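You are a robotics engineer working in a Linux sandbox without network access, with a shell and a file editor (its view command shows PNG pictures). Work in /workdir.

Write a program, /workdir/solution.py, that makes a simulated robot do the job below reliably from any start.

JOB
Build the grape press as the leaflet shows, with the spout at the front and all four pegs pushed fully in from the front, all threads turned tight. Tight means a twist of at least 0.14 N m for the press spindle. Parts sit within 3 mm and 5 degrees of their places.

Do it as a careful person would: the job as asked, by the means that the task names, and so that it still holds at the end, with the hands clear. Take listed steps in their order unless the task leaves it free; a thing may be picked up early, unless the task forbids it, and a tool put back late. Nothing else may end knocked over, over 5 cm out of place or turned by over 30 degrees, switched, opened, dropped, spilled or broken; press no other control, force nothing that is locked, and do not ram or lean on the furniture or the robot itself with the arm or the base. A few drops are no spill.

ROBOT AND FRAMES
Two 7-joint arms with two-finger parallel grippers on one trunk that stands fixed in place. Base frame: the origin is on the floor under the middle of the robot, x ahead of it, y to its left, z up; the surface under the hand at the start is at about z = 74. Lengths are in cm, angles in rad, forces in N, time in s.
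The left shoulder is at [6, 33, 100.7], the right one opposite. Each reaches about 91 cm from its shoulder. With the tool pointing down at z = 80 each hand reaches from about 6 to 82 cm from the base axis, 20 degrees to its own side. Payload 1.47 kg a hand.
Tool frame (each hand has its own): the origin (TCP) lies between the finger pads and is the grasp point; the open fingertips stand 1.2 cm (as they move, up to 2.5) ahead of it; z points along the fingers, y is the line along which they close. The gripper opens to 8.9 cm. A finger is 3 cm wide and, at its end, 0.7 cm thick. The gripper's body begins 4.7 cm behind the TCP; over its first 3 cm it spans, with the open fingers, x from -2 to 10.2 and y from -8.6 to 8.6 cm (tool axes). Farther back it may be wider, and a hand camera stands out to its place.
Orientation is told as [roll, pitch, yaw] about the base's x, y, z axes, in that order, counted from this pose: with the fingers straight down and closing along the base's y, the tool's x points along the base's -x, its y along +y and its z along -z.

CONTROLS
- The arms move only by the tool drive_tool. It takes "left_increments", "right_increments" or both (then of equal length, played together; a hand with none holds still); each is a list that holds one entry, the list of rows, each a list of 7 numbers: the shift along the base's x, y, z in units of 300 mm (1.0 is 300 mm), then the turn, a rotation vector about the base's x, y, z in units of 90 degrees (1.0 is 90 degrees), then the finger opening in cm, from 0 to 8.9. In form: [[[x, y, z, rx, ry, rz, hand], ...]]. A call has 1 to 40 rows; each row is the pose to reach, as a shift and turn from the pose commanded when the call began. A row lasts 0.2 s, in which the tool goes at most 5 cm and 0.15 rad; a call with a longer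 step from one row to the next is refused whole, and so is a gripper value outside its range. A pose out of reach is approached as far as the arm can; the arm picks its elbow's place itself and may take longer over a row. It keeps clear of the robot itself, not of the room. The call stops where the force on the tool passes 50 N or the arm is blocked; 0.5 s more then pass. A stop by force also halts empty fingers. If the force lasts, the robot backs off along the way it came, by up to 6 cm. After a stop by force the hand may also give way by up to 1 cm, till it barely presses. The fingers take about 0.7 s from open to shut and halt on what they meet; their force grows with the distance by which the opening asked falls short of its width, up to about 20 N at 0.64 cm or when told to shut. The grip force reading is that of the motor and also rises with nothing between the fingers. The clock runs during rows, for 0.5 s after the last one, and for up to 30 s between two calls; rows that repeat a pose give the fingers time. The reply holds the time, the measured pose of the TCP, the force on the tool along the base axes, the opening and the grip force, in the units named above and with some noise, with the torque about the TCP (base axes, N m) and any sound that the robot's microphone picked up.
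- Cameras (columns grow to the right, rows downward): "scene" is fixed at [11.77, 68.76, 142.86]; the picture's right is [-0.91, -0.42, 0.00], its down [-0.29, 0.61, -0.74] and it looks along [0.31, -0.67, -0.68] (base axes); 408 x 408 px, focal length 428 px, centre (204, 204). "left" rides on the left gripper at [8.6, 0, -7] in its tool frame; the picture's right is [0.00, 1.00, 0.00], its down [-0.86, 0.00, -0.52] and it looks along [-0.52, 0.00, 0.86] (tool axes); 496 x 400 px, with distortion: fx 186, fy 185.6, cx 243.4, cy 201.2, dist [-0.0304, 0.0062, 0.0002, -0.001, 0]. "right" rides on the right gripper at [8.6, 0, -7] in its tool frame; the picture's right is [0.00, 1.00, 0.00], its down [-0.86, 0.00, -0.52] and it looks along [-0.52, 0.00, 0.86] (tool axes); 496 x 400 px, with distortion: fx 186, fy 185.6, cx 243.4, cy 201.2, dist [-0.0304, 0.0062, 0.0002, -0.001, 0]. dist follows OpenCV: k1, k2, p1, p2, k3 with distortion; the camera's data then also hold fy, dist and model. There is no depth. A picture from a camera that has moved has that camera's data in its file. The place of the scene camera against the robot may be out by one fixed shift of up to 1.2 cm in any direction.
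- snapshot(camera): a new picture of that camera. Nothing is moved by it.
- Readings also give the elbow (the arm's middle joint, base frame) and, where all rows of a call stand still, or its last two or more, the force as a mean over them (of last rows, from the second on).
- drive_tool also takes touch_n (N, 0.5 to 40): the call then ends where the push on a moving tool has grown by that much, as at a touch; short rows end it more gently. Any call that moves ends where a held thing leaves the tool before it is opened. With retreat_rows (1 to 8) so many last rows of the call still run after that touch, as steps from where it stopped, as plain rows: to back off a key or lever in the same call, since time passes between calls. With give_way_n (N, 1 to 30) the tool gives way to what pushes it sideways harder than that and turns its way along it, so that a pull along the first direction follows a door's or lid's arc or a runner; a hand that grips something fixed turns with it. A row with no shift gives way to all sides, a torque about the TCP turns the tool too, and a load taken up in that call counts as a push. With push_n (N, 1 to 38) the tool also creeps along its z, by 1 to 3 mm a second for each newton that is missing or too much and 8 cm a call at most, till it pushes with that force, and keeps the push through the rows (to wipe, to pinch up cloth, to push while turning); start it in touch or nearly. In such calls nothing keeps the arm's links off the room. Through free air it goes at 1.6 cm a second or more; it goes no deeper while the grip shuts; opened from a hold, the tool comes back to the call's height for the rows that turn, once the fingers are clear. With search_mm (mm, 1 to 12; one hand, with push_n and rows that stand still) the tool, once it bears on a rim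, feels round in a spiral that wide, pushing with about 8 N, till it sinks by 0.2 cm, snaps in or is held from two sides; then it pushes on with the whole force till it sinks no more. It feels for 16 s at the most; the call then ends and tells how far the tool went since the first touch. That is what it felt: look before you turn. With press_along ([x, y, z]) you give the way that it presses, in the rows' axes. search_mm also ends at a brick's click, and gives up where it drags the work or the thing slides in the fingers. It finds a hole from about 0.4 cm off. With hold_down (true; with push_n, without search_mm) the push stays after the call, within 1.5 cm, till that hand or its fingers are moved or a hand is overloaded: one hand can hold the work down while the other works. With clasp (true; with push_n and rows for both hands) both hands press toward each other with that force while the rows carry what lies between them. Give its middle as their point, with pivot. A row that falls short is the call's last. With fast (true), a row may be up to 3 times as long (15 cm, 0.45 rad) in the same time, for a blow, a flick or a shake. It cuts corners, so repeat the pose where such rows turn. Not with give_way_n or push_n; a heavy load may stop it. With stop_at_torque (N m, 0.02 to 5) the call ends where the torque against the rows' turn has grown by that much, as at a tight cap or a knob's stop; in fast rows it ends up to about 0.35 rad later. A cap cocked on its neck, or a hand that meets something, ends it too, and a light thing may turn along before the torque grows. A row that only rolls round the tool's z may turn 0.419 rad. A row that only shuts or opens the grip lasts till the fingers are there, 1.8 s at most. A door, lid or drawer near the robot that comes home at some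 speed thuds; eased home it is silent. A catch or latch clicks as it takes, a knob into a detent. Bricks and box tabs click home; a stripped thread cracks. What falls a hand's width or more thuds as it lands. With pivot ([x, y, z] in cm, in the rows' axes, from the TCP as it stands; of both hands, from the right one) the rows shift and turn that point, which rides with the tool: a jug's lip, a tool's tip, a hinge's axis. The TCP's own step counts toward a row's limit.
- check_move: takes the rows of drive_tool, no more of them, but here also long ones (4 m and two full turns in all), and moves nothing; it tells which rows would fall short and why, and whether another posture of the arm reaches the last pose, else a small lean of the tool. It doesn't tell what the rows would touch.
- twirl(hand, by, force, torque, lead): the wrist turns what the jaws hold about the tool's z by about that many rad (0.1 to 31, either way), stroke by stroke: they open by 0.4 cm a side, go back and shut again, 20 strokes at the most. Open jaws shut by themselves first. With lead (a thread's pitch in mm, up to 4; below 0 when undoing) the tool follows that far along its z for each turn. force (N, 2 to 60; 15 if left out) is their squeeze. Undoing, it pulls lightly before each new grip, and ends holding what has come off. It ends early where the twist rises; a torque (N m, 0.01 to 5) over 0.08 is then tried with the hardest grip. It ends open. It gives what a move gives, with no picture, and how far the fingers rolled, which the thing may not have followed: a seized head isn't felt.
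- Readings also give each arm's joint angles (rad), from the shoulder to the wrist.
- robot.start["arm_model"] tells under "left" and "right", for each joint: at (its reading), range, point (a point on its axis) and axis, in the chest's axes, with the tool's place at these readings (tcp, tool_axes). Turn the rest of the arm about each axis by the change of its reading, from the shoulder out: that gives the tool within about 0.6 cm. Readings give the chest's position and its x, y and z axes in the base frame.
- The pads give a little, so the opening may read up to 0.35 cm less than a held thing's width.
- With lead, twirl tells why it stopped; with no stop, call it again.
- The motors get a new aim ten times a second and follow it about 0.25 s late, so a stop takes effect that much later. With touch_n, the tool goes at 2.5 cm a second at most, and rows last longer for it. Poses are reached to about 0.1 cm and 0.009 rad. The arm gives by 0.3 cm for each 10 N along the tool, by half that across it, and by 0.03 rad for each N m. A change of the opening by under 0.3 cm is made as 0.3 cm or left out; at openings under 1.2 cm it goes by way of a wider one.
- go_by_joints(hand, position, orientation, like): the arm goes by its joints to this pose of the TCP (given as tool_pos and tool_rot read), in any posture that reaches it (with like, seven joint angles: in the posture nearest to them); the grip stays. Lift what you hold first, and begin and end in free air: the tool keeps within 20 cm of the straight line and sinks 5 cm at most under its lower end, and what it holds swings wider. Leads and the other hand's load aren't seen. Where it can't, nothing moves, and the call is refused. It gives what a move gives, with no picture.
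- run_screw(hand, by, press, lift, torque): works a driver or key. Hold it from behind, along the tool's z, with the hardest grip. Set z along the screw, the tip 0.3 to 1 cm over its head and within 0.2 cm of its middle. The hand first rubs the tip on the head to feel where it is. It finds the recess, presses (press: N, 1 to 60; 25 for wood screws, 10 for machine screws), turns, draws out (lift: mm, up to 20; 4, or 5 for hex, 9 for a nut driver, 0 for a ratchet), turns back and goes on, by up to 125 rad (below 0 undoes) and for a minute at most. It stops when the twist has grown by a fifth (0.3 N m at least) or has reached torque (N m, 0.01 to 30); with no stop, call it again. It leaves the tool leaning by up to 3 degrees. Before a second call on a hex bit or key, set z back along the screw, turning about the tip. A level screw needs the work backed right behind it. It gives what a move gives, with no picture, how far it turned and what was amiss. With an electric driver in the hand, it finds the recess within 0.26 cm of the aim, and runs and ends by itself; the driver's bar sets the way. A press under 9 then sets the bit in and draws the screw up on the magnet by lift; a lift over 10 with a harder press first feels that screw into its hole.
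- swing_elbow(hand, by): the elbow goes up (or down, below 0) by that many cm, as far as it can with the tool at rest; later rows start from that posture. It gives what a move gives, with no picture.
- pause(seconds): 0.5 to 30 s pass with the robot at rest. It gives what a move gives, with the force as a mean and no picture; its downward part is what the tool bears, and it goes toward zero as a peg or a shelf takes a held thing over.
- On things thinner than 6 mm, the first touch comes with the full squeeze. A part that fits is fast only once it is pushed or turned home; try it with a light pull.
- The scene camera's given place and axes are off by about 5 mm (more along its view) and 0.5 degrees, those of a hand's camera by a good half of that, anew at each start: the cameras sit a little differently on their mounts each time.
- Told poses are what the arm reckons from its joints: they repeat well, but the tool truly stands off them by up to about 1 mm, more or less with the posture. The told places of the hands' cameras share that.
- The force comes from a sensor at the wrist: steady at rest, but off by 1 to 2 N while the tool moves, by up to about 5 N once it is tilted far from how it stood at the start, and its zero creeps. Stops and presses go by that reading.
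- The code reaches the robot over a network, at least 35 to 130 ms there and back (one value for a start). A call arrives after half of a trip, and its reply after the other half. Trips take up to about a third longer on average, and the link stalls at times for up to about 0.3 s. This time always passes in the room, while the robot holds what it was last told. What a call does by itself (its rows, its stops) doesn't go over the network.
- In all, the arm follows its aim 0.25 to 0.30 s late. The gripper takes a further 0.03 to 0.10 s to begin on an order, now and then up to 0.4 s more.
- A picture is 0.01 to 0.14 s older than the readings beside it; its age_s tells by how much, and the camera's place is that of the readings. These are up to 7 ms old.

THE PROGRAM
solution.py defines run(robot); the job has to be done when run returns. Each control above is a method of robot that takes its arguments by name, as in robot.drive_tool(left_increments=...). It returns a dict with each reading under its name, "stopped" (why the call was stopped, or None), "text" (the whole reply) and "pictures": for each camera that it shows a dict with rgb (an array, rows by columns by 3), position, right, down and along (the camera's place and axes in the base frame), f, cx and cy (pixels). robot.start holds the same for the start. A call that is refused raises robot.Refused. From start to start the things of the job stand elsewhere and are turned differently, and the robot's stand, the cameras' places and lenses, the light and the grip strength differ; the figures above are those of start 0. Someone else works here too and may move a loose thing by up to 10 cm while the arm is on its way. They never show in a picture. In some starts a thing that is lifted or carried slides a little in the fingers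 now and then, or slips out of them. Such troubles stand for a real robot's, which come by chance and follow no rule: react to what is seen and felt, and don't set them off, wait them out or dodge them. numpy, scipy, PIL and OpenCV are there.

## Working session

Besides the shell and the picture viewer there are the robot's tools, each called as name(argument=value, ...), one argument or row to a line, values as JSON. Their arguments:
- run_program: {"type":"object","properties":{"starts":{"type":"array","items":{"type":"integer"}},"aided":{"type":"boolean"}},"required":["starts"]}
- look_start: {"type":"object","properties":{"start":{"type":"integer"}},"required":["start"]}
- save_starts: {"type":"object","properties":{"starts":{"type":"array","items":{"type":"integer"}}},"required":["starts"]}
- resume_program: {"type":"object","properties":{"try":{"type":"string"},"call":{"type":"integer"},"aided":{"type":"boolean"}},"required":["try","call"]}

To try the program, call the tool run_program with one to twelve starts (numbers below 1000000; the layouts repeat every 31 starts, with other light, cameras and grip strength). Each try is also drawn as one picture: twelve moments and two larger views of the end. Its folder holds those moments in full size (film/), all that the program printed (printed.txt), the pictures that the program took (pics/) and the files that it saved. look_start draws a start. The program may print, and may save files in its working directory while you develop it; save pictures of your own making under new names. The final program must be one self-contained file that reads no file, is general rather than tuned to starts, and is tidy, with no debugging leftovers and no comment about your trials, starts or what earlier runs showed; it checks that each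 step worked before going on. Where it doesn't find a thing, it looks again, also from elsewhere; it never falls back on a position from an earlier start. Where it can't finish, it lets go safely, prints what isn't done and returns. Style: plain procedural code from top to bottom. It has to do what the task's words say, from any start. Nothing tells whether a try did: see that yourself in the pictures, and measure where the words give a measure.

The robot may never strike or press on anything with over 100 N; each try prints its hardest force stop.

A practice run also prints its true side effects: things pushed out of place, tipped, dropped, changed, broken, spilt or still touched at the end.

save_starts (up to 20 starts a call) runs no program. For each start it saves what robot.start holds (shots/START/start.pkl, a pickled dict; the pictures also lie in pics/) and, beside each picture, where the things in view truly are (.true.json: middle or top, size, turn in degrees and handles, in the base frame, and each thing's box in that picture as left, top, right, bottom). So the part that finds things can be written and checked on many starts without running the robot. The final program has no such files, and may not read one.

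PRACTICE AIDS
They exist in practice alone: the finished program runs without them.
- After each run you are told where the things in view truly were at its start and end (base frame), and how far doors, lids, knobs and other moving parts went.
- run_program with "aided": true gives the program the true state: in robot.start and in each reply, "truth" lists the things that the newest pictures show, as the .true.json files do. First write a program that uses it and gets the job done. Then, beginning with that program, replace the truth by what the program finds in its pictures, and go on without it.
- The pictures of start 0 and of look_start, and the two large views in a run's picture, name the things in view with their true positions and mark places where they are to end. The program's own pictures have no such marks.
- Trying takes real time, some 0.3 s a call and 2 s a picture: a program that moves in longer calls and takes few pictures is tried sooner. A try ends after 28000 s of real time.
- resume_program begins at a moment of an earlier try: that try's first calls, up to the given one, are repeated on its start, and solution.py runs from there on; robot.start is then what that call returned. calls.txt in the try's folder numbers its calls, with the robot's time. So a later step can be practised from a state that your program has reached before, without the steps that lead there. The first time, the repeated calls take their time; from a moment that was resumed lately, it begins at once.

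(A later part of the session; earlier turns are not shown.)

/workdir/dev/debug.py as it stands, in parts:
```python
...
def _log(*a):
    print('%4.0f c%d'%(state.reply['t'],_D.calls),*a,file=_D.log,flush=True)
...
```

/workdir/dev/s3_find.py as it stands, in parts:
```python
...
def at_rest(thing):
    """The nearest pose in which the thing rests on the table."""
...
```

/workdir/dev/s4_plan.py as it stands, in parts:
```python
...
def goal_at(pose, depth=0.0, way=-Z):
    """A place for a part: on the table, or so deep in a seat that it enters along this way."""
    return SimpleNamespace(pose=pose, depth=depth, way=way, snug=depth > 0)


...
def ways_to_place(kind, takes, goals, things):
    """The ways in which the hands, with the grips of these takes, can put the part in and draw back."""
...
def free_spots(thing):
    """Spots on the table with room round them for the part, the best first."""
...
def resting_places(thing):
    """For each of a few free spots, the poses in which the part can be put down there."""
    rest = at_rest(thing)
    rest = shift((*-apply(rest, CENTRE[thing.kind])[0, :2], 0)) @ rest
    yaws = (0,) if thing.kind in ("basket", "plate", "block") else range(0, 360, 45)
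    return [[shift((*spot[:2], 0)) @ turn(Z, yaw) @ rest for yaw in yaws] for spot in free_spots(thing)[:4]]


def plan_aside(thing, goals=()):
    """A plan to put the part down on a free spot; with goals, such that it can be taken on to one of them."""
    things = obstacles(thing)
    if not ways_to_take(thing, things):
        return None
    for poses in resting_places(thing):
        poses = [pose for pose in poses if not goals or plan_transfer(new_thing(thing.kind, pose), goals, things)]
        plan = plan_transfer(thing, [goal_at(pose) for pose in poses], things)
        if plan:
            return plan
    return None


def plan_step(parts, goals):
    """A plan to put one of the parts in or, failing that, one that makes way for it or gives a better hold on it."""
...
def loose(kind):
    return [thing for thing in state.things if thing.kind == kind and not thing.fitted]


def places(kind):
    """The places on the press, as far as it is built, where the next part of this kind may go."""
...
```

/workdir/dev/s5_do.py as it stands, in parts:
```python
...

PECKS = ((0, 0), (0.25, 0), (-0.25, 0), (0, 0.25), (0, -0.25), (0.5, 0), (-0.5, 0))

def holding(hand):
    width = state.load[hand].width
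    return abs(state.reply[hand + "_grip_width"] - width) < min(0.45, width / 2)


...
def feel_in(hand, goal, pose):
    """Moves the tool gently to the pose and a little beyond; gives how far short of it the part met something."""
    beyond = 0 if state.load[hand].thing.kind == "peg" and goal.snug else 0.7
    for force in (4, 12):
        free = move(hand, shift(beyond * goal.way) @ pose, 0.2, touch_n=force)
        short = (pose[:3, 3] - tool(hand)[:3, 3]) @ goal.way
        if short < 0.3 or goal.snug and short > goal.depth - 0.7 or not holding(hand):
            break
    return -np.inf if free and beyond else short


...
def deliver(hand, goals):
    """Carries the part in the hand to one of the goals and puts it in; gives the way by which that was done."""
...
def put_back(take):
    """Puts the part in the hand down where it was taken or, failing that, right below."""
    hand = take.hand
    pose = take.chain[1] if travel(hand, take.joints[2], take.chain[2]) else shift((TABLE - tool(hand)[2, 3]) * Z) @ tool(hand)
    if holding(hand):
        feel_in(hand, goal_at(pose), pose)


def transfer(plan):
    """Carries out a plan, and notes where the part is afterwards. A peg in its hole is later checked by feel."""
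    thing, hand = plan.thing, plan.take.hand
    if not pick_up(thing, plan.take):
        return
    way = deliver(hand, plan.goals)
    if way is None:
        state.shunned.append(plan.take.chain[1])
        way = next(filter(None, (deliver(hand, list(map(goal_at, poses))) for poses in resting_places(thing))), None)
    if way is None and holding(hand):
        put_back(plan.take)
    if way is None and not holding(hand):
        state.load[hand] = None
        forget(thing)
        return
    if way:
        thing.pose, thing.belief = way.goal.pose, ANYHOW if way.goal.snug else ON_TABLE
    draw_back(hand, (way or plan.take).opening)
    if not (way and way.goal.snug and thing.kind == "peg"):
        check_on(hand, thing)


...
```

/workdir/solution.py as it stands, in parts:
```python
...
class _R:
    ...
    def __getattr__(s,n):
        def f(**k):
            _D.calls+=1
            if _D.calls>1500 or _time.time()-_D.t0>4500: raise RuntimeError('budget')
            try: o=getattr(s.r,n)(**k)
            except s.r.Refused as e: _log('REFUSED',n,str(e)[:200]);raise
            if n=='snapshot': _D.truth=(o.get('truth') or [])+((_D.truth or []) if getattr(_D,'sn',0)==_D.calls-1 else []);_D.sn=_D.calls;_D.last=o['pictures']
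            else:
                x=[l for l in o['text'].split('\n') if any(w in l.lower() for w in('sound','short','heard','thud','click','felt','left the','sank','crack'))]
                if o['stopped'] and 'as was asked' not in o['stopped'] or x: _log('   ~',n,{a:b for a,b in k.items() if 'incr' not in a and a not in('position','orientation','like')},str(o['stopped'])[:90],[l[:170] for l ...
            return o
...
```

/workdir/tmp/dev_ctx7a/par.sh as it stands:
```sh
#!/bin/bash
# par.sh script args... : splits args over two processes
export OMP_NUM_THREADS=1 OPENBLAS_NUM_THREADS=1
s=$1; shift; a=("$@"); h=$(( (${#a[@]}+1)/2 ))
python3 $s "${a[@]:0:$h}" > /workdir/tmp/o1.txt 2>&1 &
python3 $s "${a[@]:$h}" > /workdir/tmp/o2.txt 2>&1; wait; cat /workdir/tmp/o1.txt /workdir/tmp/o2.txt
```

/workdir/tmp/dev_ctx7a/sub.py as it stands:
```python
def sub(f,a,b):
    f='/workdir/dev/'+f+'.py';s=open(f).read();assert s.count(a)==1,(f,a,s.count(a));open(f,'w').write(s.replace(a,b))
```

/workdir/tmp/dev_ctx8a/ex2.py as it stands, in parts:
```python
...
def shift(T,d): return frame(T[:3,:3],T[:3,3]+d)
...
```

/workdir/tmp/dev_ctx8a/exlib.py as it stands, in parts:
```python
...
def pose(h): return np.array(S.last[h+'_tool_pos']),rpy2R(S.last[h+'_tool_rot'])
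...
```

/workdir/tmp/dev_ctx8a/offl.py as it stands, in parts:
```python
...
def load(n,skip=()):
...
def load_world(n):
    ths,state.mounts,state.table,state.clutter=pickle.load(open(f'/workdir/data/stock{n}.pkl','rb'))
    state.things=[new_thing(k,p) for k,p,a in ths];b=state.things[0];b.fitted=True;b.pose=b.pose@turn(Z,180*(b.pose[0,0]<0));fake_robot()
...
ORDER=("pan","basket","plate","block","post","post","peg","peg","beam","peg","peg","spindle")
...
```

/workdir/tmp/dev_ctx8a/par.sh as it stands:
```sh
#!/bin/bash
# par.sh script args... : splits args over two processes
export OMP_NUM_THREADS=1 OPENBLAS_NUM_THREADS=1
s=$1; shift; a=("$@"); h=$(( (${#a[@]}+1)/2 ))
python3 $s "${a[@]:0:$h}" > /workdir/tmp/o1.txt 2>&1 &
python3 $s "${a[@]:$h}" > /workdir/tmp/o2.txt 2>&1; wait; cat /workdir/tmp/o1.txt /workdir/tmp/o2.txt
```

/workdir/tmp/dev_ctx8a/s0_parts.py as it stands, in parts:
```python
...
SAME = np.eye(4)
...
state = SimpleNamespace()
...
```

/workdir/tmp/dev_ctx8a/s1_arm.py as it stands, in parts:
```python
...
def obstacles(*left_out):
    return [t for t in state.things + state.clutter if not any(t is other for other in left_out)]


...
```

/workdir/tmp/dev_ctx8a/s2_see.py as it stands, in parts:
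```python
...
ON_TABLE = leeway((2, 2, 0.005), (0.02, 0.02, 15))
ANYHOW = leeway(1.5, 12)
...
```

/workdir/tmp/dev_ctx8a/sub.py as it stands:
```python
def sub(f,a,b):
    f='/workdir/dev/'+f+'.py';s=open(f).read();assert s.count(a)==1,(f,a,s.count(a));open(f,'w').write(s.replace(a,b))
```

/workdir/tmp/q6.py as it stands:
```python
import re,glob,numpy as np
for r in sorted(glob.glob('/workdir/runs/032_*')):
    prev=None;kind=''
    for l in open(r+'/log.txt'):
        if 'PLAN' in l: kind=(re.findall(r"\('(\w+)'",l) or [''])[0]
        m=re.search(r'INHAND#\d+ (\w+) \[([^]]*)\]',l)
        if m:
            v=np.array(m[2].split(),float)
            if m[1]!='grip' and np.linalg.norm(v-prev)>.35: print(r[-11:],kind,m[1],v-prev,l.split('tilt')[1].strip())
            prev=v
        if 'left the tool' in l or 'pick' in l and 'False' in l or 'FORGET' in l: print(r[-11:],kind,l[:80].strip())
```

```bash
cd /workdir/dev; cat > ../tmp/ed.py <<'E'
exec(open('/workdir/dev/sub.py').read())
sub('s5_do','''    if way is None:
        state.shunned.append(plan.take.chain[1])
        way = next(filter(None, (deliver(hand, list(map(goal_at, poses))) for poses in resting_places(thing))), None)
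''','''    for poses in resting_places(thing):
        if way is None and holding(hand):
            way = deliver(hand, [goal_at(shift(BEYOND * Z) @ pose) for pose in poses])
''')
sub('s5_do','''        feel_in(hand, goal_at(pose), pose)
''','''        feel_in(hand, goal_at(pose), pose)
    state.shunned.append(pose)
''')
sub('s5_do','''        thing.pose, thing.belief = way.goal.pose, ANYHOW if way.goal.snug else ON_TABLE
''','''        thing.pose = way.goal.pose
        thing.pose, thing.belief = (thing.pose, ANYHOW) if way.goal.snug else (at_rest(thing), ON_TABLE)
''')
sub('s5_do','and goal.snug else 0.7','and goal.snug else BEYOND')
sub('s5_do','PECKS = (','BEYOND = 0.7  # how far past its place a part is moved, so that it is felt to meet its seat\nPECKS = (')
E
python3 ../tmp/ed.py; cat > ../tmp/q8.py <<'E'
exec(open('/workdir/dev/offl.py').read())
for n in map(int,sys.argv[1:]):
    load_world(n);o='L%d'%n
    for kind in ORDER:
        p=plan_step(loose(kind),places(kind))
        if p and p.thing.kind==kind:
            g=SimpleNamespace(pose=p.take.grip.pose,openings=p.take.grip.openings,cost=0);t=time.time()
            w=[len(ways_to_place(kind,[SimpleNamespace(hand=p.take.hand,grip=g)],[goal_at(shift(.7*Z)@q) for q in poses],obstacles(p.thing))) for poses in resting_places(p.thing)]
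            o+=' %s%s%.0fs'%(kind,w,time.time()-t)
        th=p.thing if p and p.thing.kind==kind else loose(kind)[0]
        th.pose=places(kind)[0].pose@(shift(2.2*Z) if kind=='peg' else SAME);th.fitted=True
    print(o,flush=True)
E
./par.sh ../tmp/q8.py 0 1 4 6
```

```text
L0 pan[7, 0]0s basket[22, 23, 23, 22]0s plate[22, 22, 22, 22]0s block[22, 23, 22, 22]0s post[0, 0, 0, 0]0s peg[7, 0, 0, 22]0s peg[7, 0, 0, 22]0s beam[16, 0, 0, 0]0s peg[4, 0, 0, 20]0s peg[4, 0, 0, 20]0s spindle[12, 8, 8, 0]0s
L1 basket[23, 20, 23, 23]0s plate[23, 22, 23, 23]0s block[23, 23, 22, 23]0s post[14, 14, 14, 14]0s post[2, 0, 2, 0]0s peg[0, 24, 14, 23]0s peg[22, 23, 1, 20]0s beam[16, 0, 0, 0]0s peg[0, 0, 0, 0]0s peg[0, 0, 0, 0]0s
L4 pan[0, 0, 0, 7]0s basket[23, 22, 23, 22]0s plate[23, 23, 22, 22]0s block[22, 22, 22, 23]0s post[0, 0, 0, 0]0s post[4, 0, 10, 0]0s peg[24, 23, 0, 23]0s peg[0, 22, 0, 19]0s beam[0, 16, 0, 0]0s peg[0, 0, 0, 0]0s peg[0, 0, 0, 0]0s spindle[2, 0, 0, 7]0s
L6 plate[0, 0, 23, 0]0s block[23, 22, 23, 22]0s post[0, 0, 0, 0]0s post[16, 14, 12, 12]0s peg[24, 23, 24, 24]0s peg[22, 19, 24, 24]0s beam[16, 0, 0, 0]0s peg[0, 0, 0, 21]0s peg[0, 0, 0, 0]0s spindle[8, 8, 7, 8]0s
```

```bash
cd /workdir/dev; cat > ../tmp/ed.py <<'E'
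exec(open('/workdir/dev/sub.py').read())
sub('s5_do','.thing.kind == "peg" and goal.snug else BEYOND','.thing.kind == "peg" else BEYOND')
sub('s4_plan','free_spots(thing)[:4]]','free_spots(thing)[:10]]')
sub('s5_do','''        if way is None and holding(hand):
            way = deliver(hand, [goal_at(shift(BEYOND * Z) @ pose) for pose in poses])
''','''        if way is None and holding(hand):
            way = deliver(hand, [goal_at(shift(BEYOND * Z) @ pose) for pose in poses])
''')
E
python3 ../tmp/ed.py; ./par.sh ../tmp/q8.py 0 1 4 6; cat build.sh exp.sh; cat > ../tmp/inj.py <<'E'
_ins=insert;_rng=np.random.default_rng()
def insert(hand,goal,pose):
    if goal.snug and _rng.random()<0.3 and not hasattr(state.load[hand].thing,'inj'):
        state.load[hand].thing.inj=1;_log('  INJECTED FAILURE');return False
    return _ins(hand,goal,pose)
E
```

```text
L0 pan[7, 0]0s basket[22, 23, 23, 22, 23, 22, 13, 0, 22, 0]1s plate[22, 22, 22, 22, 23, 22, 23, 22, 0, 0]1s block[22, 23, 22, 22, 22, 23, 23, 23, 23, 23]1s post[0, 0, 0, 0, 2, 12, 8, 0, 0, 0]0s peg[7, 0, 0, 22, 21, 23, 18, 24, 24, 23]1s peg[7, 0, 0, 22, 21, 17, 23, 24, 24, 0]1s beam[16, 0, 0, 0, 0, 0]0s peg[4, 0, 0, 20, 19, 15, 8, 23, 24, 0]1s peg[4, 0, 0, 20, 8, 15, 19, 0, 23, 24]1s spindle[12, 8, 8, 0, 0, 0, 2, 0, 0, 8]0s
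L1 basket[23, 20, 23, 23, 22, 16, 23, 0]1s plate[23, 22, 23, 23, 22, 23, 23, 22, 18, 22]1s block[23, 23, 22, 23, 23, 22, 20, 22, 22, 22]1s post[14, 14, 14, 14, 12, 14, 14, 14, 16, 12]1s post[2, 0, 2, 0, 0, 0, 0, 2, 14, 0]0s peg[0, 24, 14, 23, 24, 22, 0, 24, 23, 0]1s peg[22, 23, 1, 20, 24, 24, 15, 0, 23, 23]1s beam[16, 0, 0, 0, 0, 0]0s peg[0, 0, 0, 0, 0, 11, 23, 0, 0, 22]0s peg[0, 0, 0, 0, 11, 0, 23, 22, 24, 0]0s
L4 pan[0, 0, 0, 7, 7, 5]0s basket[23, 22, 23, 22, 22, 23, 22, 12, 0, 0]1s plate[23, 23, 22, 22, 23, 22, 22, 23, 22, 18]1s block[22, 22, 22, 23, 23, 23, 23, 22, 23, 22]1s post[0, 0, 0, 0, 0, 0, 0, 14, 14, 14]0s post[4, 0, 10, 0, 4, 0, 16, 0, 0, 4]0s peg[24, 23, 0, 23, 0, 24, 23, 0, 24, 23]1s peg[0, 22, 0, 19, 0, 24, 24, 19, 0, 24]1s beam[0, 16, 0, 0, 16, 0, 0, 0, 0]0s peg[0, 0, 0, 0, 20, 17, 1, 0, 23, 24]0s peg[0, 0, 0, 0, 20, 1, 0, 17, 23, 18]0s spindle[2, 0, 0, 7, 0, 0, 0, 1, 7, 8]0s
L6 plate[0, 0, 23, 0, 0, 0, 0, 0, 0, 0]0s block[23, 22, 23, 22, 23, 22, 22, 22, 23, 22]1s post[0, 0, 0, 0, 14, 0, 0, 0, 0]0s post[16, 14, 12, 12, 12, 12, 12, 14, 10]1s peg[24, 23, 24, 24, 24, 23, 23, 0, 4, 23]1s peg[22, 19, 24, 24, 2, 5, 23, 23, 0, 23]1s beam[16, 0, 0, 0, 0, 14, 0, 0]0s peg[0, 0, 0, 21, 0, 18, 24, 24, 5, 24]1s peg[0, 0, 0, 0, 21, 18, 5, 24, 24, 24]0s spindle[8, 8, 7, 8, 8, 7, 8, 8, 6, 0]0s
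#!/bin/bash
# build.sh [final]
cd /workdir/dev
cat s0_parts.py s1_arm.py s2_see.py s3_find.py s4_plan.py s5_do.py > ../solution.py
[ "$1" = final ] || cat debug.py >> ../solution.py
python3 -m py_compile ../solution.py && wc -l ../solution.py
#!/bin/bash
# exp.sh file : modules + experiment
cd /workdir/dev; cat s0_parts.py s1_arm.py s2_see.py s3_find.py s4_plan.py s5_do.py $1 > ../solution.py; python3 -m py_compile ../solution.py
```

```bash
cd /workdir/dev; ./build.sh; cat ../tmp/inj.py >> ../solution.py; sed -i 's/_D.calls>1500/_D.calls>1800/; s/>4500/>5400/' ../solution.py
```

```text
1828 ../solution.py
```

run_program(
  starts=[46,49,50,53,55,51,32,37],
  aided=true,
)

```text
start 46: the program ran to its end; ended at 1154 s after 773 calls; force stops 0; side effects: none; picture: runs/033_start46/film.png
truly, at the start (base frame, cm): must pan middle [31.7, -27.8, 75.0], turned -21.0 degrees; grape basket middle [57.5, -18.4, 77.7], turned -117.0 degrees; pressing plate middle [52.9, -41.4, 76.1], turned 8.0 degrees; thrust block middle [60.3, -30.8, 75.2], turned -41.0 degrees; press beam middle [45.9, 27.1, 75.9], turned -93.0 degrees; press post middle [62.9, 33.5, 75.6], turned 160.0 degrees; walnut peg middle [32.7, 35.2, 76.5], turned -85.0 degrees; walnut peg middle [33.4, 26.0, 76.5], turned -85.0 degrees; press post middle [32.7, 11.4, 75.6], turned -120.0 degrees; walnut peg middle [33.0, 30.6, 76.5], turned -85.0 degrees; walnut peg middle [33.8, 21.4, 76.5], turned -85.0 degrees; press spindle middle [30.7, -2.8, 75.3], turned 163.0 degrees; peg holder middle [34.2, 28.4, 75.3], turned -85.0 degrees; post holder middle [54.5, 27.0, 75.9], turned -90.0 degrees; press leaflet middle [78.6, -6.0, 87.3], turned -91.0 degrees
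truly, at the end (base frame, cm): must pan middle [43.7, -2.0, 81.0], turned -90.0 degrees; grape basket middle [45.2, -2.0, 84.1], turned -87.0 degrees; pressing plate middle [45.1, -1.9, 87.7], turned 55.0 degrees; thrust block middle [45.1, -1.9, 90.2], turned -10.0 degrees; press beam middle [45.1, -2.0, 94.3], turned -90.0 degrees; press post middle [45.0, 8.5, 86.2], turned 90.0 degrees; walnut peg middle [44.5, -12.6, 94.1], turned -90.0 degrees; walnut peg middle [44.4, 8.5, 78.1], turned -90.0 degrees; press post middle [45.0, -12.5, 86.2], turned 90.0 degrees; walnut peg middle [44.5, 8.5, 94.1], turned -90.0 degrees; walnut peg middle [44.4, -12.5, 78.1], turned -90.0 degrees; press spindle middle [45.1, -2.0, 96.3], turned 91.0 degrees
The press is built, and its spindle took a twist of 0.22 N m.

start 49: the program ran to its end; ended at 1503 s after 987 calls; force stops 0; side effects: none; picture: runs/033_start49/film.png
truly, at the start (base frame, cm): must pan middle [36.3, -27.2, 75.0], turned 110.0 degrees; grape basket middle [58.0, -17.8, 77.7], turned -80.0 degrees; pressing plate middle [53.7, -44.6, 76.1], turned -75.0 degrees; thrust block middle [57.6, -29.0, 75.2], turned -163.0 degrees; press beam middle [43.5, 32.5, 75.9], turned -95.0 degrees; press post middle [29.8, 45.9, 75.6], turned 153.0 degrees; walnut peg middle [24.8, 26.8, 76.5], turned -73.0 degrees; walnut peg middle [27.5, 18.0, 76.5], turned -73.0 degrees; press post middle [68.3, 38.9, 75.6], turned 6.0 degrees; walnut peg middle [26.2, 22.4, 76.5], turned -73.0 degrees; walnut peg middle [28.9, 13.6, 76.5], turned -73.0 degrees; press spindle middle [53.0, 9.6, 75.5], turned 167.0 degrees; post holder middle [54.5, 27.0, 75.9], turned -90.0 degrees; peg holder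 middle [27.8, 20.5, 75.3], turned -73.0 degrees; press leaflet middle [77.0, -3.6, 87.3], turned -88.0 degrees
truly, at the end (base frame, cm): must pan middle [43.7, -2.1, 81.0], turned -89.0 degrees; grape basket middle [45.0, -2.0, 84.1], turned -49.0 degrees; pressing plate middle [45.1, -2.0, 87.7], turned -27.0 degrees; thrust block middle [45.1, -2.0, 90.2], turned -135.0 degrees; press beam middle [45.0, -2.0, 94.3], turned -90.0 degrees; press post middle [45.0, 8.5, 86.2], turned 90.0 degrees; walnut peg middle [44.4, -12.5, 94.1], turned -90.0 degrees; walnut peg middle [44.4, 8.5, 78.1], turned -90.0 degrees; press post middle [45.0, -12.5, 86.2], turned -90.0 degrees; walnut peg middle [44.4, -12.5, 78.1], turned -90.0 degrees; walnut peg middle [44.4, 8.4, 94.1], turned -90.0 degrees; press spindle middle [45.0, -2.0, 96.3], turned 79.0 degrees
The press is built, and its spindle took a twist of 0.22 N m.

start 50: the program ran to its end; ended at 1288 s after 835 calls; force stops 0; side effects: none; picture: runs/033_start50/film.png
truly, at the start (base frame, cm): must pan middle [38.5, 14.5, 75.0], turned -1.0 degrees; grape basket middle [51.3, -1.4, 77.7], turned -171.0 degrees; pressing plate middle [36.8, -9.0, 76.1], turned -86.0 degrees; thrust block middle [57.6, -29.2, 75.2], turned -63.0 degrees; press beam middle [53.1, 55.8, 75.9], turned 85.0 degrees; press post middle [35.0, 46.0, 75.6], turned -5.0 degrees; walnut peg middle [42.5, 51.8, 76.5], turned -90.0 degrees; walnut peg middle [42.5, 42.6, 76.5], turned -90.0 degrees; press post middle [75.7, 44.4, 75.6], turned -2.0 degrees; walnut peg middle [42.5, 47.2, 76.5], turned -90.0 degrees; walnut peg middle [42.5, 38.0, 76.5], turned -90.0 degrees; press spindle middle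 [67.3, 12.0, 75.3], turned -1.0 degrees; peg holder middle [43.5, 45.0, 75.3], turned -90.0 degrees; post holder middle [64.5, 47.0, 75.9], turned -90.0 degrees
truly, at the end (base frame, cm): must pan middle [53.7, 17.9, 81.0], turned -90.0 degrees; grape basket middle [54.9, 18.0, 84.1], turned -149.0 degrees; pressing plate middle [55.0, 17.9, 87.7], turned -45.0 degrees; thrust block middle [55.0, 17.9, 90.2], turned -15.0 degrees; press beam middle [55.0, 18.0, 94.3], turned 90.0 degrees; press post middle [55.0, 28.5, 86.2], turned 90.0 degrees; walnut peg middle [54.4, 28.4, 78.1], turned -90.0 degrees; walnut peg middle [54.4, 7.5, 94.1], turned -90.0 degrees; press post middle [55.0, 7.5, 86.2], turned 90.0 degrees; walnut peg middle [54.5, 28.4, 94.1], turned -90.0 degrees; walnut peg middle [54.4, 7.5, 78.1], turned -90.0 degrees; press spindle middle [55.0, 18.0, 96.3], turned 149.0 degrees
The press is built, and its spindle took a twist of 0.22 N m.

start 53: the program ran to its end; ended at 1089 s after 663 calls; force stops 0; side effects: none; picture: runs/033_start53/film.png
truly, at the start (base frame, cm): must pan middle [42.2, -13.8, 75.0], turned 3.0 degrees; grape basket middle [61.6, -13.6, 77.7], turned 8.0 degrees; pressing plate middle [57.1, -36.5, 76.1], turned 65.0 degrees; thrust block middle [44.5, -37.4, 75.2], turned 150.0 degrees; press beam middle [55.1, 38.7, 75.9], turned -86.0 degrees; press post middle [72.3, 48.6, 83.7], turned 46.0 degrees; walnut peg middle [45.6, 46.1, 76.5], turned -120.0 degrees; walnut peg middle [41.1, 38.1, 76.5], turned -120.0 degrees; press post middle [39.7, 18.4, 75.6], turned -20.0 degrees; walnut peg middle [43.3, 42.1, 76.5], turned -120.0 degrees; walnut peg middle [38.8, 34.1,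 76.5], turned -120.0 degrees; press spindle middle [76.8, 35.1, 78.8], turned 38.0 degrees; peg holder middle [43.1, 39.6, 75.3], turned -120.0 degrees; post holder middle [64.5, 37.0, 75.9], turned -90.0 degrees
truly, at the end (base frame, cm): must pan middle [53.8, 7.9, 81.0], turned -91.0 degrees; grape basket middle [55.1, 7.9, 84.1], turned 30.0 degrees; pressing plate middle [55.2, 8.0, 87.7], turned 103.0 degrees; thrust block middle [55.2, 8.0, 90.2], turned -168.0 degrees; press beam middle [55.0, 7.9, 94.3], turned -90.0 degrees; press post middle [55.0, 18.5, 86.2], turned -90.0 degrees; walnut peg middle [54.4, -2.5, 94.1], turned -90.0 degrees; walnut peg middle [54.4, 18.5, 78.1], turned -90.0 degrees; press post middle [55.0, -2.5, 86.2], turned 90.0 degrees; walnut peg middle [54.5, 18.5, 94.1], turned -90.0 degrees; walnut peg middle [54.4, -2.5, 78.1], turned -90.0 degrees; press spindle middle [55.0, 7.9, 96.3], turned -1.0 degrees
The press is built, and its spindle took a twist of 0.22 N m.

start 55: the program ran to its end; ended at 1374 s after 926 calls; force stops 0; side effects: none; picture: runs/033_start55/film.png
truly, at the start (base frame, cm): must pan middle [38.9, -32.7, 75.0], turned -39.0 degrees; grape basket middle [57.7, -38.2, 77.7], turned -169.0 degrees; pressing plate middle [64.3, -22.0, 76.1], turned -8.0 degrees; thrust block middle [44.8, -53.7, 75.2], turned 72.0 degrees; press beam middle [48.0, 22.5, 75.9], turned -92.0 degrees; press post middle [52.8, 39.6, 75.6], turned 85.0 degrees; walnut peg middle [30.5, 28.3, 76.5], turned -91.0 degrees; walnut peg middle [30.3, 19.1, 76.5], turned -91.0 degrees; press post middle [65.7, 18.1, 83.7], turned 56.0 degrees; walnut peg middle [30.4, 23.7, 76.5], turned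 -91.0 degrees; walnut peg middle [30.2, 14.5, 76.5], turned -91.0 degrees; press spindle middle [62.3, 7.1, 75.3], turned 105.0 degrees; peg holder middle [31.3, 21.5, 75.3], turned -91.0 degrees; post holder middle [58.9, 21.5, 75.9], turned -90.0 degrees
truly, at the end (base frame, cm): must pan middle [48.8, -6.9, 81.0], turned -91.0 degrees; grape basket middle [50.0, -6.9, 84.1], turned -130.0 degrees; pressing plate middle [50.1, -6.8, 87.7], turned 11.0 degrees; thrust block middle [50.1, -6.8, 90.2], turned 128.0 degrees; press beam middle [50.0, -6.9, 94.3], turned -90.0 degrees; press post middle [50.0, -17.5, 86.2], turned 90.0 degrees; walnut peg middle [49.4, -17.5, 94.1], turned -90.0 degrees; walnut peg middle [49.4, 3.5, 78.2], turned -91.0 degrees; press post middle [50.0, 3.5, 86.2], turned 90.0 degrees; walnut peg middle [49.5, 3.5, 94.1], turned -90.0 degrees; walnut peg middle [49.4, -17.5, 78.1], turned -90.0 degrees; press spindle middle [50.0, -6.9, 96.3], turned 33.0 degrees
The press is built, and its spindle took a twist of 0.22 N m.

start 51: the program ran to its end; ended at 1059 s after 692 calls; force stops 0; side effects: none; picture: runs/033_start51/film.png
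truly, at the start (base frame, cm): must pan middle [46.2, -26.2, 75.0], turned -88.0 degrees; grape basket middle [64.6, -8.3, 77.7], turned -1.0 degrees; pressing plate middle [49.6, -44.2, 76.1], turned -89.0 degrees; thrust block middle [64.9, -36.8, 75.2], turned 49.0 degrees; press beam middle [46.1, 28.9, 75.9], turned 91.0 degrees; press post middle [54.7, 8.6, 75.6], turned -125.0 degrees; walnut peg middle [32.6, 17.9, 76.5], turned -85.0 degrees; walnut peg middle [33.4, 8.8, 76.5], turned -85.0 degrees; press post middle [42.7, 9.5, 83.7], turned -163.0 degrees; walnut peg middle [33.0, 13.4, 76.5], turned -85.0 degrees; walnut peg middle [33.8, 4.2, 76.5], turned -85.0 degrees; press spindle middle [75.0, 10.4, 78.8], turned 79.0 degrees; peg holder middle [34.2, 11.2, 75.3], turned -85.0 degrees; post holder middle [59.5, 22.0, 75.9], turned -90.0 degrees
truly, at the end (base frame, cm): must pan middle [48.7, -7.0, 81.0], turned -91.0 degrees; grape basket middle [50.1, -7.0, 84.1], turned 3.0 degrees; pressing plate middle [50.1, -7.0, 87.7], turned -36.0 degrees; thrust block middle [50.1, -7.0, 90.2], turned 75.0 degrees; press beam middle [50.0, -7.0, 94.3], turned 90.0 degrees; press post middle [50.0, 3.5, 86.2], turned 90.0 degrees; walnut peg middle [49.4, -17.4, 94.1], turned -90.0 degrees; walnut peg middle [49.4, -17.6, 78.1], turned -90.0 degrees; press post middle [50.0, -17.5, 86.2], turned -90.0 degrees; walnut peg middle [49.5, 3.6, 94.1], turned -90.0 degrees; walnut peg middle [49.4, 3.5, 78.2], turned -90.0 degrees; press spindle middle [50.0, -7.0, 96.3], turned 119.0 degrees
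The press is built, and its spindle took a twist of 0.22 N m.

start 32: the program ran to its end; ended at 1148 s after 778 calls; force stops 0; side effects: none; picture: runs/033_start32/film.png
truly, at the start (base frame, cm): must pan middle [32.4, -23.3, 75.0], turned -168.0 degrees; grape basket middle [50.9, -22.6, 77.7], turned 75.0 degrees; pressing plate middle [41.3, -43.6, 76.1], turned 27.0 degrees; thrust block middle [57.0, -36.2, 75.2], turned 47.0 degrees; press beam middle [54.7, 46.6, 75.9], turned -4.0 degrees; press post middle [66.7, 26.3, 75.6], turned -8.0 degrees; walnut peg middle [32.6, 32.4, 76.5], turned -115.0 degrees; walnut peg middle [28.7, 24.1, 76.5], turned -115.0 degrees; press post middle [57.2, -8.4, 75.6], turned 165.0 degrees; walnut peg middle [30.6, 28.3, 76.5], turned -115.0 degrees; walnut peg middle [26.7, 19.9, 76.5], turned -115.0 degrees; press spindle middle [49.8, 7.5, 78.8], turned 36.0 degrees; peg holder middle [30.6, 25.8, 75.3], turned -115.0 degrees; post holder middle [54.5, 27.0, 75.9], turned -90.0 degrees
truly, at the end (base frame, cm): must pan middle [43.7, -1.9, 81.0], turned -89.0 degrees; grape basket middle [45.1, -1.9, 84.1], turned 103.0 degrees; pressing plate middle [45.1, -1.9, 87.7], turned 77.0 degrees; thrust block middle [45.1, -1.9, 90.2], turned 92.0 degrees; press beam middle [45.0, -2.0, 94.3], turned -90.0 degrees; press post middle [45.0, -12.5, 86.2], turned -90.0 degrees; walnut peg middle [44.4, -12.4, 94.1], turned -90.0 degrees; walnut peg middle [44.4, -12.5, 78.1], turned -91.0 degrees; press post middle [45.0, 8.5, 86.2], turned -90.0 degrees; walnut peg middle [44.5, 8.5, 94.1], turned -90.0 degrees; walnut peg middle [44.4, 8.5, 78.1], turned -90.0 degrees; press spindle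 middle [45.0, -2.0, 96.3], turned 60.0 degrees
The press is built, and its spindle took a twist of 0.22 N m.

start 37: the program ran to its end; ended at 1292 s after 832 calls; force stops 0; side effects: none; picture: runs/033_start37/film.png
truly, at the start (base frame, cm): must pan middle [38.5, -13.5, 75.0], turned -82.0 degrees; grape basket middle [49.7, -31.2, 77.7], turned -147.0 degrees; pressing plate middle [35.0, -29.9, 76.1], turned -66.0 degrees; thrust block middle [72.1, -38.9, 75.2], turned -99.0 degrees; press beam middle [47.7, 49.0, 75.9], turned 178.0 degrees; press post middle [48.2, 37.7, 83.7], turned -108.0 degrees; walnut peg middle [38.5, 28.2, 76.5], turned -110.0 degrees; walnut peg middle [35.3, 19.5, 76.5], turned -110.0 degrees; press post middle [62.5, 3.9, 78.9], turned 113.0 degrees; walnut peg middle [36.9, 23.8, 76.5], turned -110.0 degrees; walnut peg middle [33.8, 15.2, 76.5], turned -110.0 degrees; press spindle middle [61.3, -8.6, 75.3], turned 121.0 degrees; peg holder middle [37.1, 21.4, 75.3], turned -110.0 degrees; post holder middle [59.5, 32.0, 75.9], turned -90.0 degrees
truly, at the end (base frame, cm): must pan middle [48.7, 3.0, 81.0], turned -91.0 degrees; grape basket middle [50.0, 3.1, 84.1], turned -113.0 degrees; pressing plate middle [50.1, 3.0, 87.7], turned -28.0 degrees; thrust block middle [50.1, 3.1, 90.2], turned -50.0 degrees; press beam middle [50.0, 3.0, 94.3], turned 90.0 degrees; press post middle [50.0, 13.5, 86.2], turned -90.0 degrees; walnut peg middle [49.5, 13.6, 94.1], turned -90.0 degrees; walnut peg middle [49.4, 13.6, 78.1], turned -90.0 degrees; press post middle [50.0, -7.5, 86.2], turned 90.0 degrees; walnut peg middle [49.4, -7.5, 94.1], turned -90.0 degrees; walnut peg middle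 [49.4, -7.5, 78.1], turned -90.0 degrees; press spindle middle [50.0, 3.0, 96.3], turned 59.0 degrees
The press is built, and its spindle took a twist of 0.22 N m.
```

```bash
cd /workdir/dev; ./build.sh; cp -r ../dev ../tmp/dev_ctx8b; sed -i 's/032_/033_/' ../tmp/q6.py; python3 ../tmp/q6.py; grep -c INJECTED ../runs/033*/log.txt | tr '\n' ' ';  grep -E "side False|TRAVEL|HOP|BOXED|PUT BACK|home False|reseat False|None$|thud" ../runs/033*/log.txt | cut -c9-170 | head -40; grep -h -A8 INJECTED ../runs/033*/log.txt | grep -E "fit#|feel" | cut -c1-150 | head -70; ls ../runs/00[1-4]*/pics | head -50 | tr '\n' ' '
```

```text
1828 ../solution.py
033_start37 pan 211 c137   FORGET pan [ 39. -13.  75.]
033_start37 pan 211 c137   pick pan False w 2.08
033_start37 peg lift [-0.04  0.01  0.5 ] 83/89
033_start37 peg lift [0.04 0.02 0.5 ] 82/90
033_start46 basket hover [-0.04  0.02  0.48] 1/0
033_start46 plate hover [-0.03  0.    0.42] 0/0
033_start46 post lift [-0.03  0.05  0.35] 94/90
033_start49 basket 252 c167   FORGET basket [ 39. -30.  78.]
033_start49 basket 252 c167   pick basket False w 2.68
033_start49 basket 378 c257    ~ go_by_joints {'hand': 'right'} stopped (right hand): the held thi
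033_start49 basket 380 c257   FORGET basket [ 44. -37.  78.]
033_start49 plate 547 c380    ~ go_by_joints {'hand': 'right'} stopped (right hand): the held thi
033_start49 plate 549 c380   FORGET plate [ 54. -45.  76.]
033_start50 post hover [ 0.35 -0.02  0.03] 0/0
033_start50  906 c595   FORGET spindle [67. 12. 75.]
033_start50  906 c595   pick spindle False w 2.89
033_start55 block 384 c270    ~ drive_tool {} stopped in row 4 (right hand): the held thing left
033_start55 block lift [ 0.07 -0.27  3.88] 0/0
033_start55 block 385 c271   FORGET block [ 45. -54.  75.]
033_start55 post 626 c447   FORGET post [53. 40. 76.]
033_start55 post 626 c447   pick post False w 5.21
../runs/033_start32/log.txt:4 ../runs/033_start37/log.txt:3 ../runs/033_start46/log.txt:2 ../runs/033_start49/log.txt:3 ../runs/033_start50/log.txt:2 ../runs/033_start51/log.txt:3 ../runs/033_start53/log.txt:1 ../runs/033_start55/log.txt:3 033_start32/log.txt: 115 c89 BOXED ['spindle']
033_start37/log.txt: 526 c352   PUT BACK
033_start49/log.txt: 380 c257   TRAVEL FAILED right [ 0.77  0.12 -0.    2.01  0.    1.01 -0.02]
033_start49/log.txt: 549 c380   TRAVEL FAILED right [ 0.67  0.11  0.    1.97 -0.    1.06 -1.16]
033_start50/log.txt: 118 c91 BOXED ['spindle']
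033_start50/log.txt: 777 c506 PLAN spindle 0s None
033_start50/log.txt: 875 c581 BOXED ['spindle']
033_start55/log.txt: 115 c91 BOXED ['spindle']
 203 c137    feel -inf [0.1, -0.5, 1.6]
 210 c144    fit#12 pan m0.67 moved [0.09 0.06 0.  ] [0.  0.  0.7] err[0.09 0.06 0.  ] t0
 219 c150    fit#13 pan m0.67 moved [-0.08 -0.1   0.  ] [-0.   0.  -0.5] err[ 0.01 -0.04  0.  ] t0
 342 c246    feel -inf [0.3, -0.5, -0.2]
 349 c253    fit#33 block m0.55 moved [-0.04  0.09  0.  ] [-0.  0. -0.] err[ 0.06 -0.11 -0.03] t0
 357 c259    fit#34 block m0.56 moved [-0.02  0.1   0.  ] [0. 0. 0.] err[ 0.04 -0.01 -0.03] t0
 539 c394    feel 0.06 [0.3, -0.2, 0.2]
 550 c403    fit#55 peg m0.52 moved [ 0.15  0.06 -0.  ] [ 0.  -0.   2.1] 
 565 c411    fit#56 peg m0.65 moved [0.03 0.08 0.  ] [ 0. -0.  1.] 
 760 c542    feel -0.02 [0.3, -0.5, 0.3]
 535 c356    feel -0.04 [-0.1, -0.3, 0.3]
 543 c363    fit#38 post m0.37 moved [ 0.15  0.24 -0.  ] [-0.   0.  -0.3] err[-0.04 -0.15 -0.  ] t0
 625 c419    feel -inf [0.1, 0.1, 0.7]
 636 c427    fit#49 post m0.52 moved [ 0.06 -0.01  0.  ] [-0.  -0.  -0.3] err[-0.04  0.09  0.  ] t90
 642 c431    fit#50 post m0.58 moved [-0.05  0.04 -0.  ] [-0.  -0.   0.3] err[-0.09  0.14 -0.  ] t90
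 730 c488    feel 0.01 [-0.1, -0.4, 1.4]
 738 c495    fit#60 peg m0.41 moved [-0.06 -0.11 -0.  ] [-0.   0.  -0.2] err[ 0.04 -0.11  0.02] t85
 753 c502    fit#61 peg m0.45 moved [-0.04  0.1  -0.  ] [-0.   0.  -0.1] err[ 0.   -0.01  0.02] t85
 434 c303    feel -inf [-0.9, -2.0, 5.1]
 446 c313    fit#34 post m0.52 moved [ 0.01 -0.02 -0.  ] [ 0.   0.  -0.1] err[ 0.01  0.08 -0.  ] t90
 466 c324    fit#35 post m0.66 moved [-0.06 -0.13 -0.  ] [ 0.  -0.   0.4] err[-0.05 -0.05 -0.  ] t90
 593 c415    feel -0.03 [-0.1, 0.0, 0.1]
 602 c423    fit#53 peg m0.62 moved [-0.26 -0.05 -0.  ] [ 0.   0.  -0.2] err[-0.06 -0.05  0.02] t85
 230 c150    feel -inf [0.1, -0.1, -4.3]
 238 c157    fit#12 basket m0.47 moved [ 0.1  -0.07 -0.  ] [-0.  0.  0.] err[ 0.   -0.07  0.05] t0
 244 c161    fit#13 basket m0.51 moved [-0.03  0.05  0.  ] [-0.  0. -0.] err[-0.03 -0.02  0.05] t0
1076 c721    feel -0.00 [0.1, 0.1, -0.2]
1087 c730    fit#67 peg m0.48 moved [ 0.05  0.04 -0.  ] [-0.   0.  -0.3] err[ 0.05 -0.06  0.02] t85
1110 c742    fit#68 peg m0.60 moved [-0.17  0.07  0.  ] [-0.  0.  0.] err[-0.12  0.01  0.02] t85
1257 c841    feel -0.51 [-0.3, 0.0, 0.1]
1270 c851    fit#84 spindle m0.37 moved [-0.07  0.05  0.  ] [ 0.  -0.   0.3] err[-0.07  0.05 -0.07] t84
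1280 c857    fit#85 spindle m0.48 moved [-0.02 -0.04 -0.  ] [-0.  -0.   0.5] err[-0.1   0.01 -0.07] t84
 452 c299    feel -0.02 [0.1, -0.3, -0.6]
 462 c307    fit#37 peg m0.62 moved [ 0.13 -0.47 -0.  ] [0.  0.  0.8] err[-0.07  0.03  0.02] t85
 474 c312    fit#38 peg m0.68 moved [ 0.05 -0.06  0.  ] [0.  0.  0.2] err[-0.02 -0.03  0.02] t85
 715 c466    feel -0.04 [0.0, -0.6, -0.7]
 723 c473    fit#61 peg m0.54 moved [-0.65 -0.27  0.  ] [-0.  -0.   2.5] err[-0.15  0.03  0.02] t85
 729 c477    fit#62 peg m0.53 moved [ 0.11 -0.12  0.  ] [0.  0.  0.1] err[-0.03 -0.09  0.02] t85
 309 c218    feel -inf [0.5, 1.1, -0.6]
 317 c226    fit#27 post m0.42 moved [ 0.02  0.02 -0.  ] [-0.   0.   0.3] err[ 0.02 -0.08 -0.  ] t0
 328 c232    fit#28 post m0.38 moved [ 0.01 -0.03 -0.  ] [ 0.  -0.  -0.2] err[ 0.03 -0.11 -0.  ] t0
 632 c424    feel 0.04 [0.5, 1.8, 0.2]
 642 c432    fit#56 peg m0.52 moved [ 0.56 -0.44 -0.  ] [-0.   0.   2.5] err[-0.04 -0.14  0.02] t85
 665 c444    fit#57 peg m0.59 moved [0.03 0.1  0.  ] [-0.  0. -0.] err[-0.01 -0.05  0.02] t85
 823 c548    feel -inf [0.2, 0.4, -0.6]
 835 c558    fit#72 spindle m0.51 moved [0.07 0.1  0.  ] [-0.   0.   0.1] err[-0.03 -0.1  -0.05] t0
 841 c562    fit#73 spindle m0.58 moved [ 0.09  0.03 -0.  ] [0.  0.  0.1] err[ 0.06 -0.07 -0.05] t0
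 337 c218    feel -inf [-0.2, -0.7, 0.6]
 345 c225    fit#27 block m0.46 moved [ 0.12 -0.07 -0.  ] [-0. -0.  0.] err[ 0.12  0.03 -0.03] t0
 352 c229    fit#28 block m0.56 moved [ 0.05  0.03 -0.  ] [-0.  0. -0.] err[ 0.16  0.05 -0.03] t0
 292 c200    feel -inf [1.1, 0.0, -1.5]
 300 c207    fit#22 basket m0.51 moved [ 0.06  0.04 -0.  ] [-0.  0.  0.] err[0.06 0.04 0.05] t0
 306 c211    fit#23 basket m0.52 moved [0.05 0.01 0.  ] [-0.  0.  0.] err[0.11 0.04 0.05] t0
 568 c406    feel -inf [-0.2, 0.2, -0.6]
 970 c673    feel -inf [0.3, -0.2, -2.6]
 977 c680    fit#79 beam m0.58 moved [-0.11  0.01 -0.  ] [ 0.  -0.   0.3] err[ 0.09  0.01 -0.  ] t0
 987 c687    fit#80 beam m0.74 moved [-0.12 -0.17 -0.  ] [ 0.  -0.  -0.1] err[-0.02 -0.17 -0.  ] t0
../runs/002_start1/pics: 000_left.json 000_left.png 000_right.json 000_right.png 000_scene.json 000_scene.png  ../runs/004_start0/pics: 000_left.json 000_left.png 000_right.json 000_right.png 000_scene.json 000_scene.png 005_left.json 005_left.png 007_left.json 007_left.png 009_left.json 009_left.png 012_left.json 012_left.png 014_left.json 014_left.png 016_left.json 016_left.png 018_left.json 018_left.png 021_left.json 021_left.png 023_left.json 023_left.png 024_scene.json 024_scene.png 
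```

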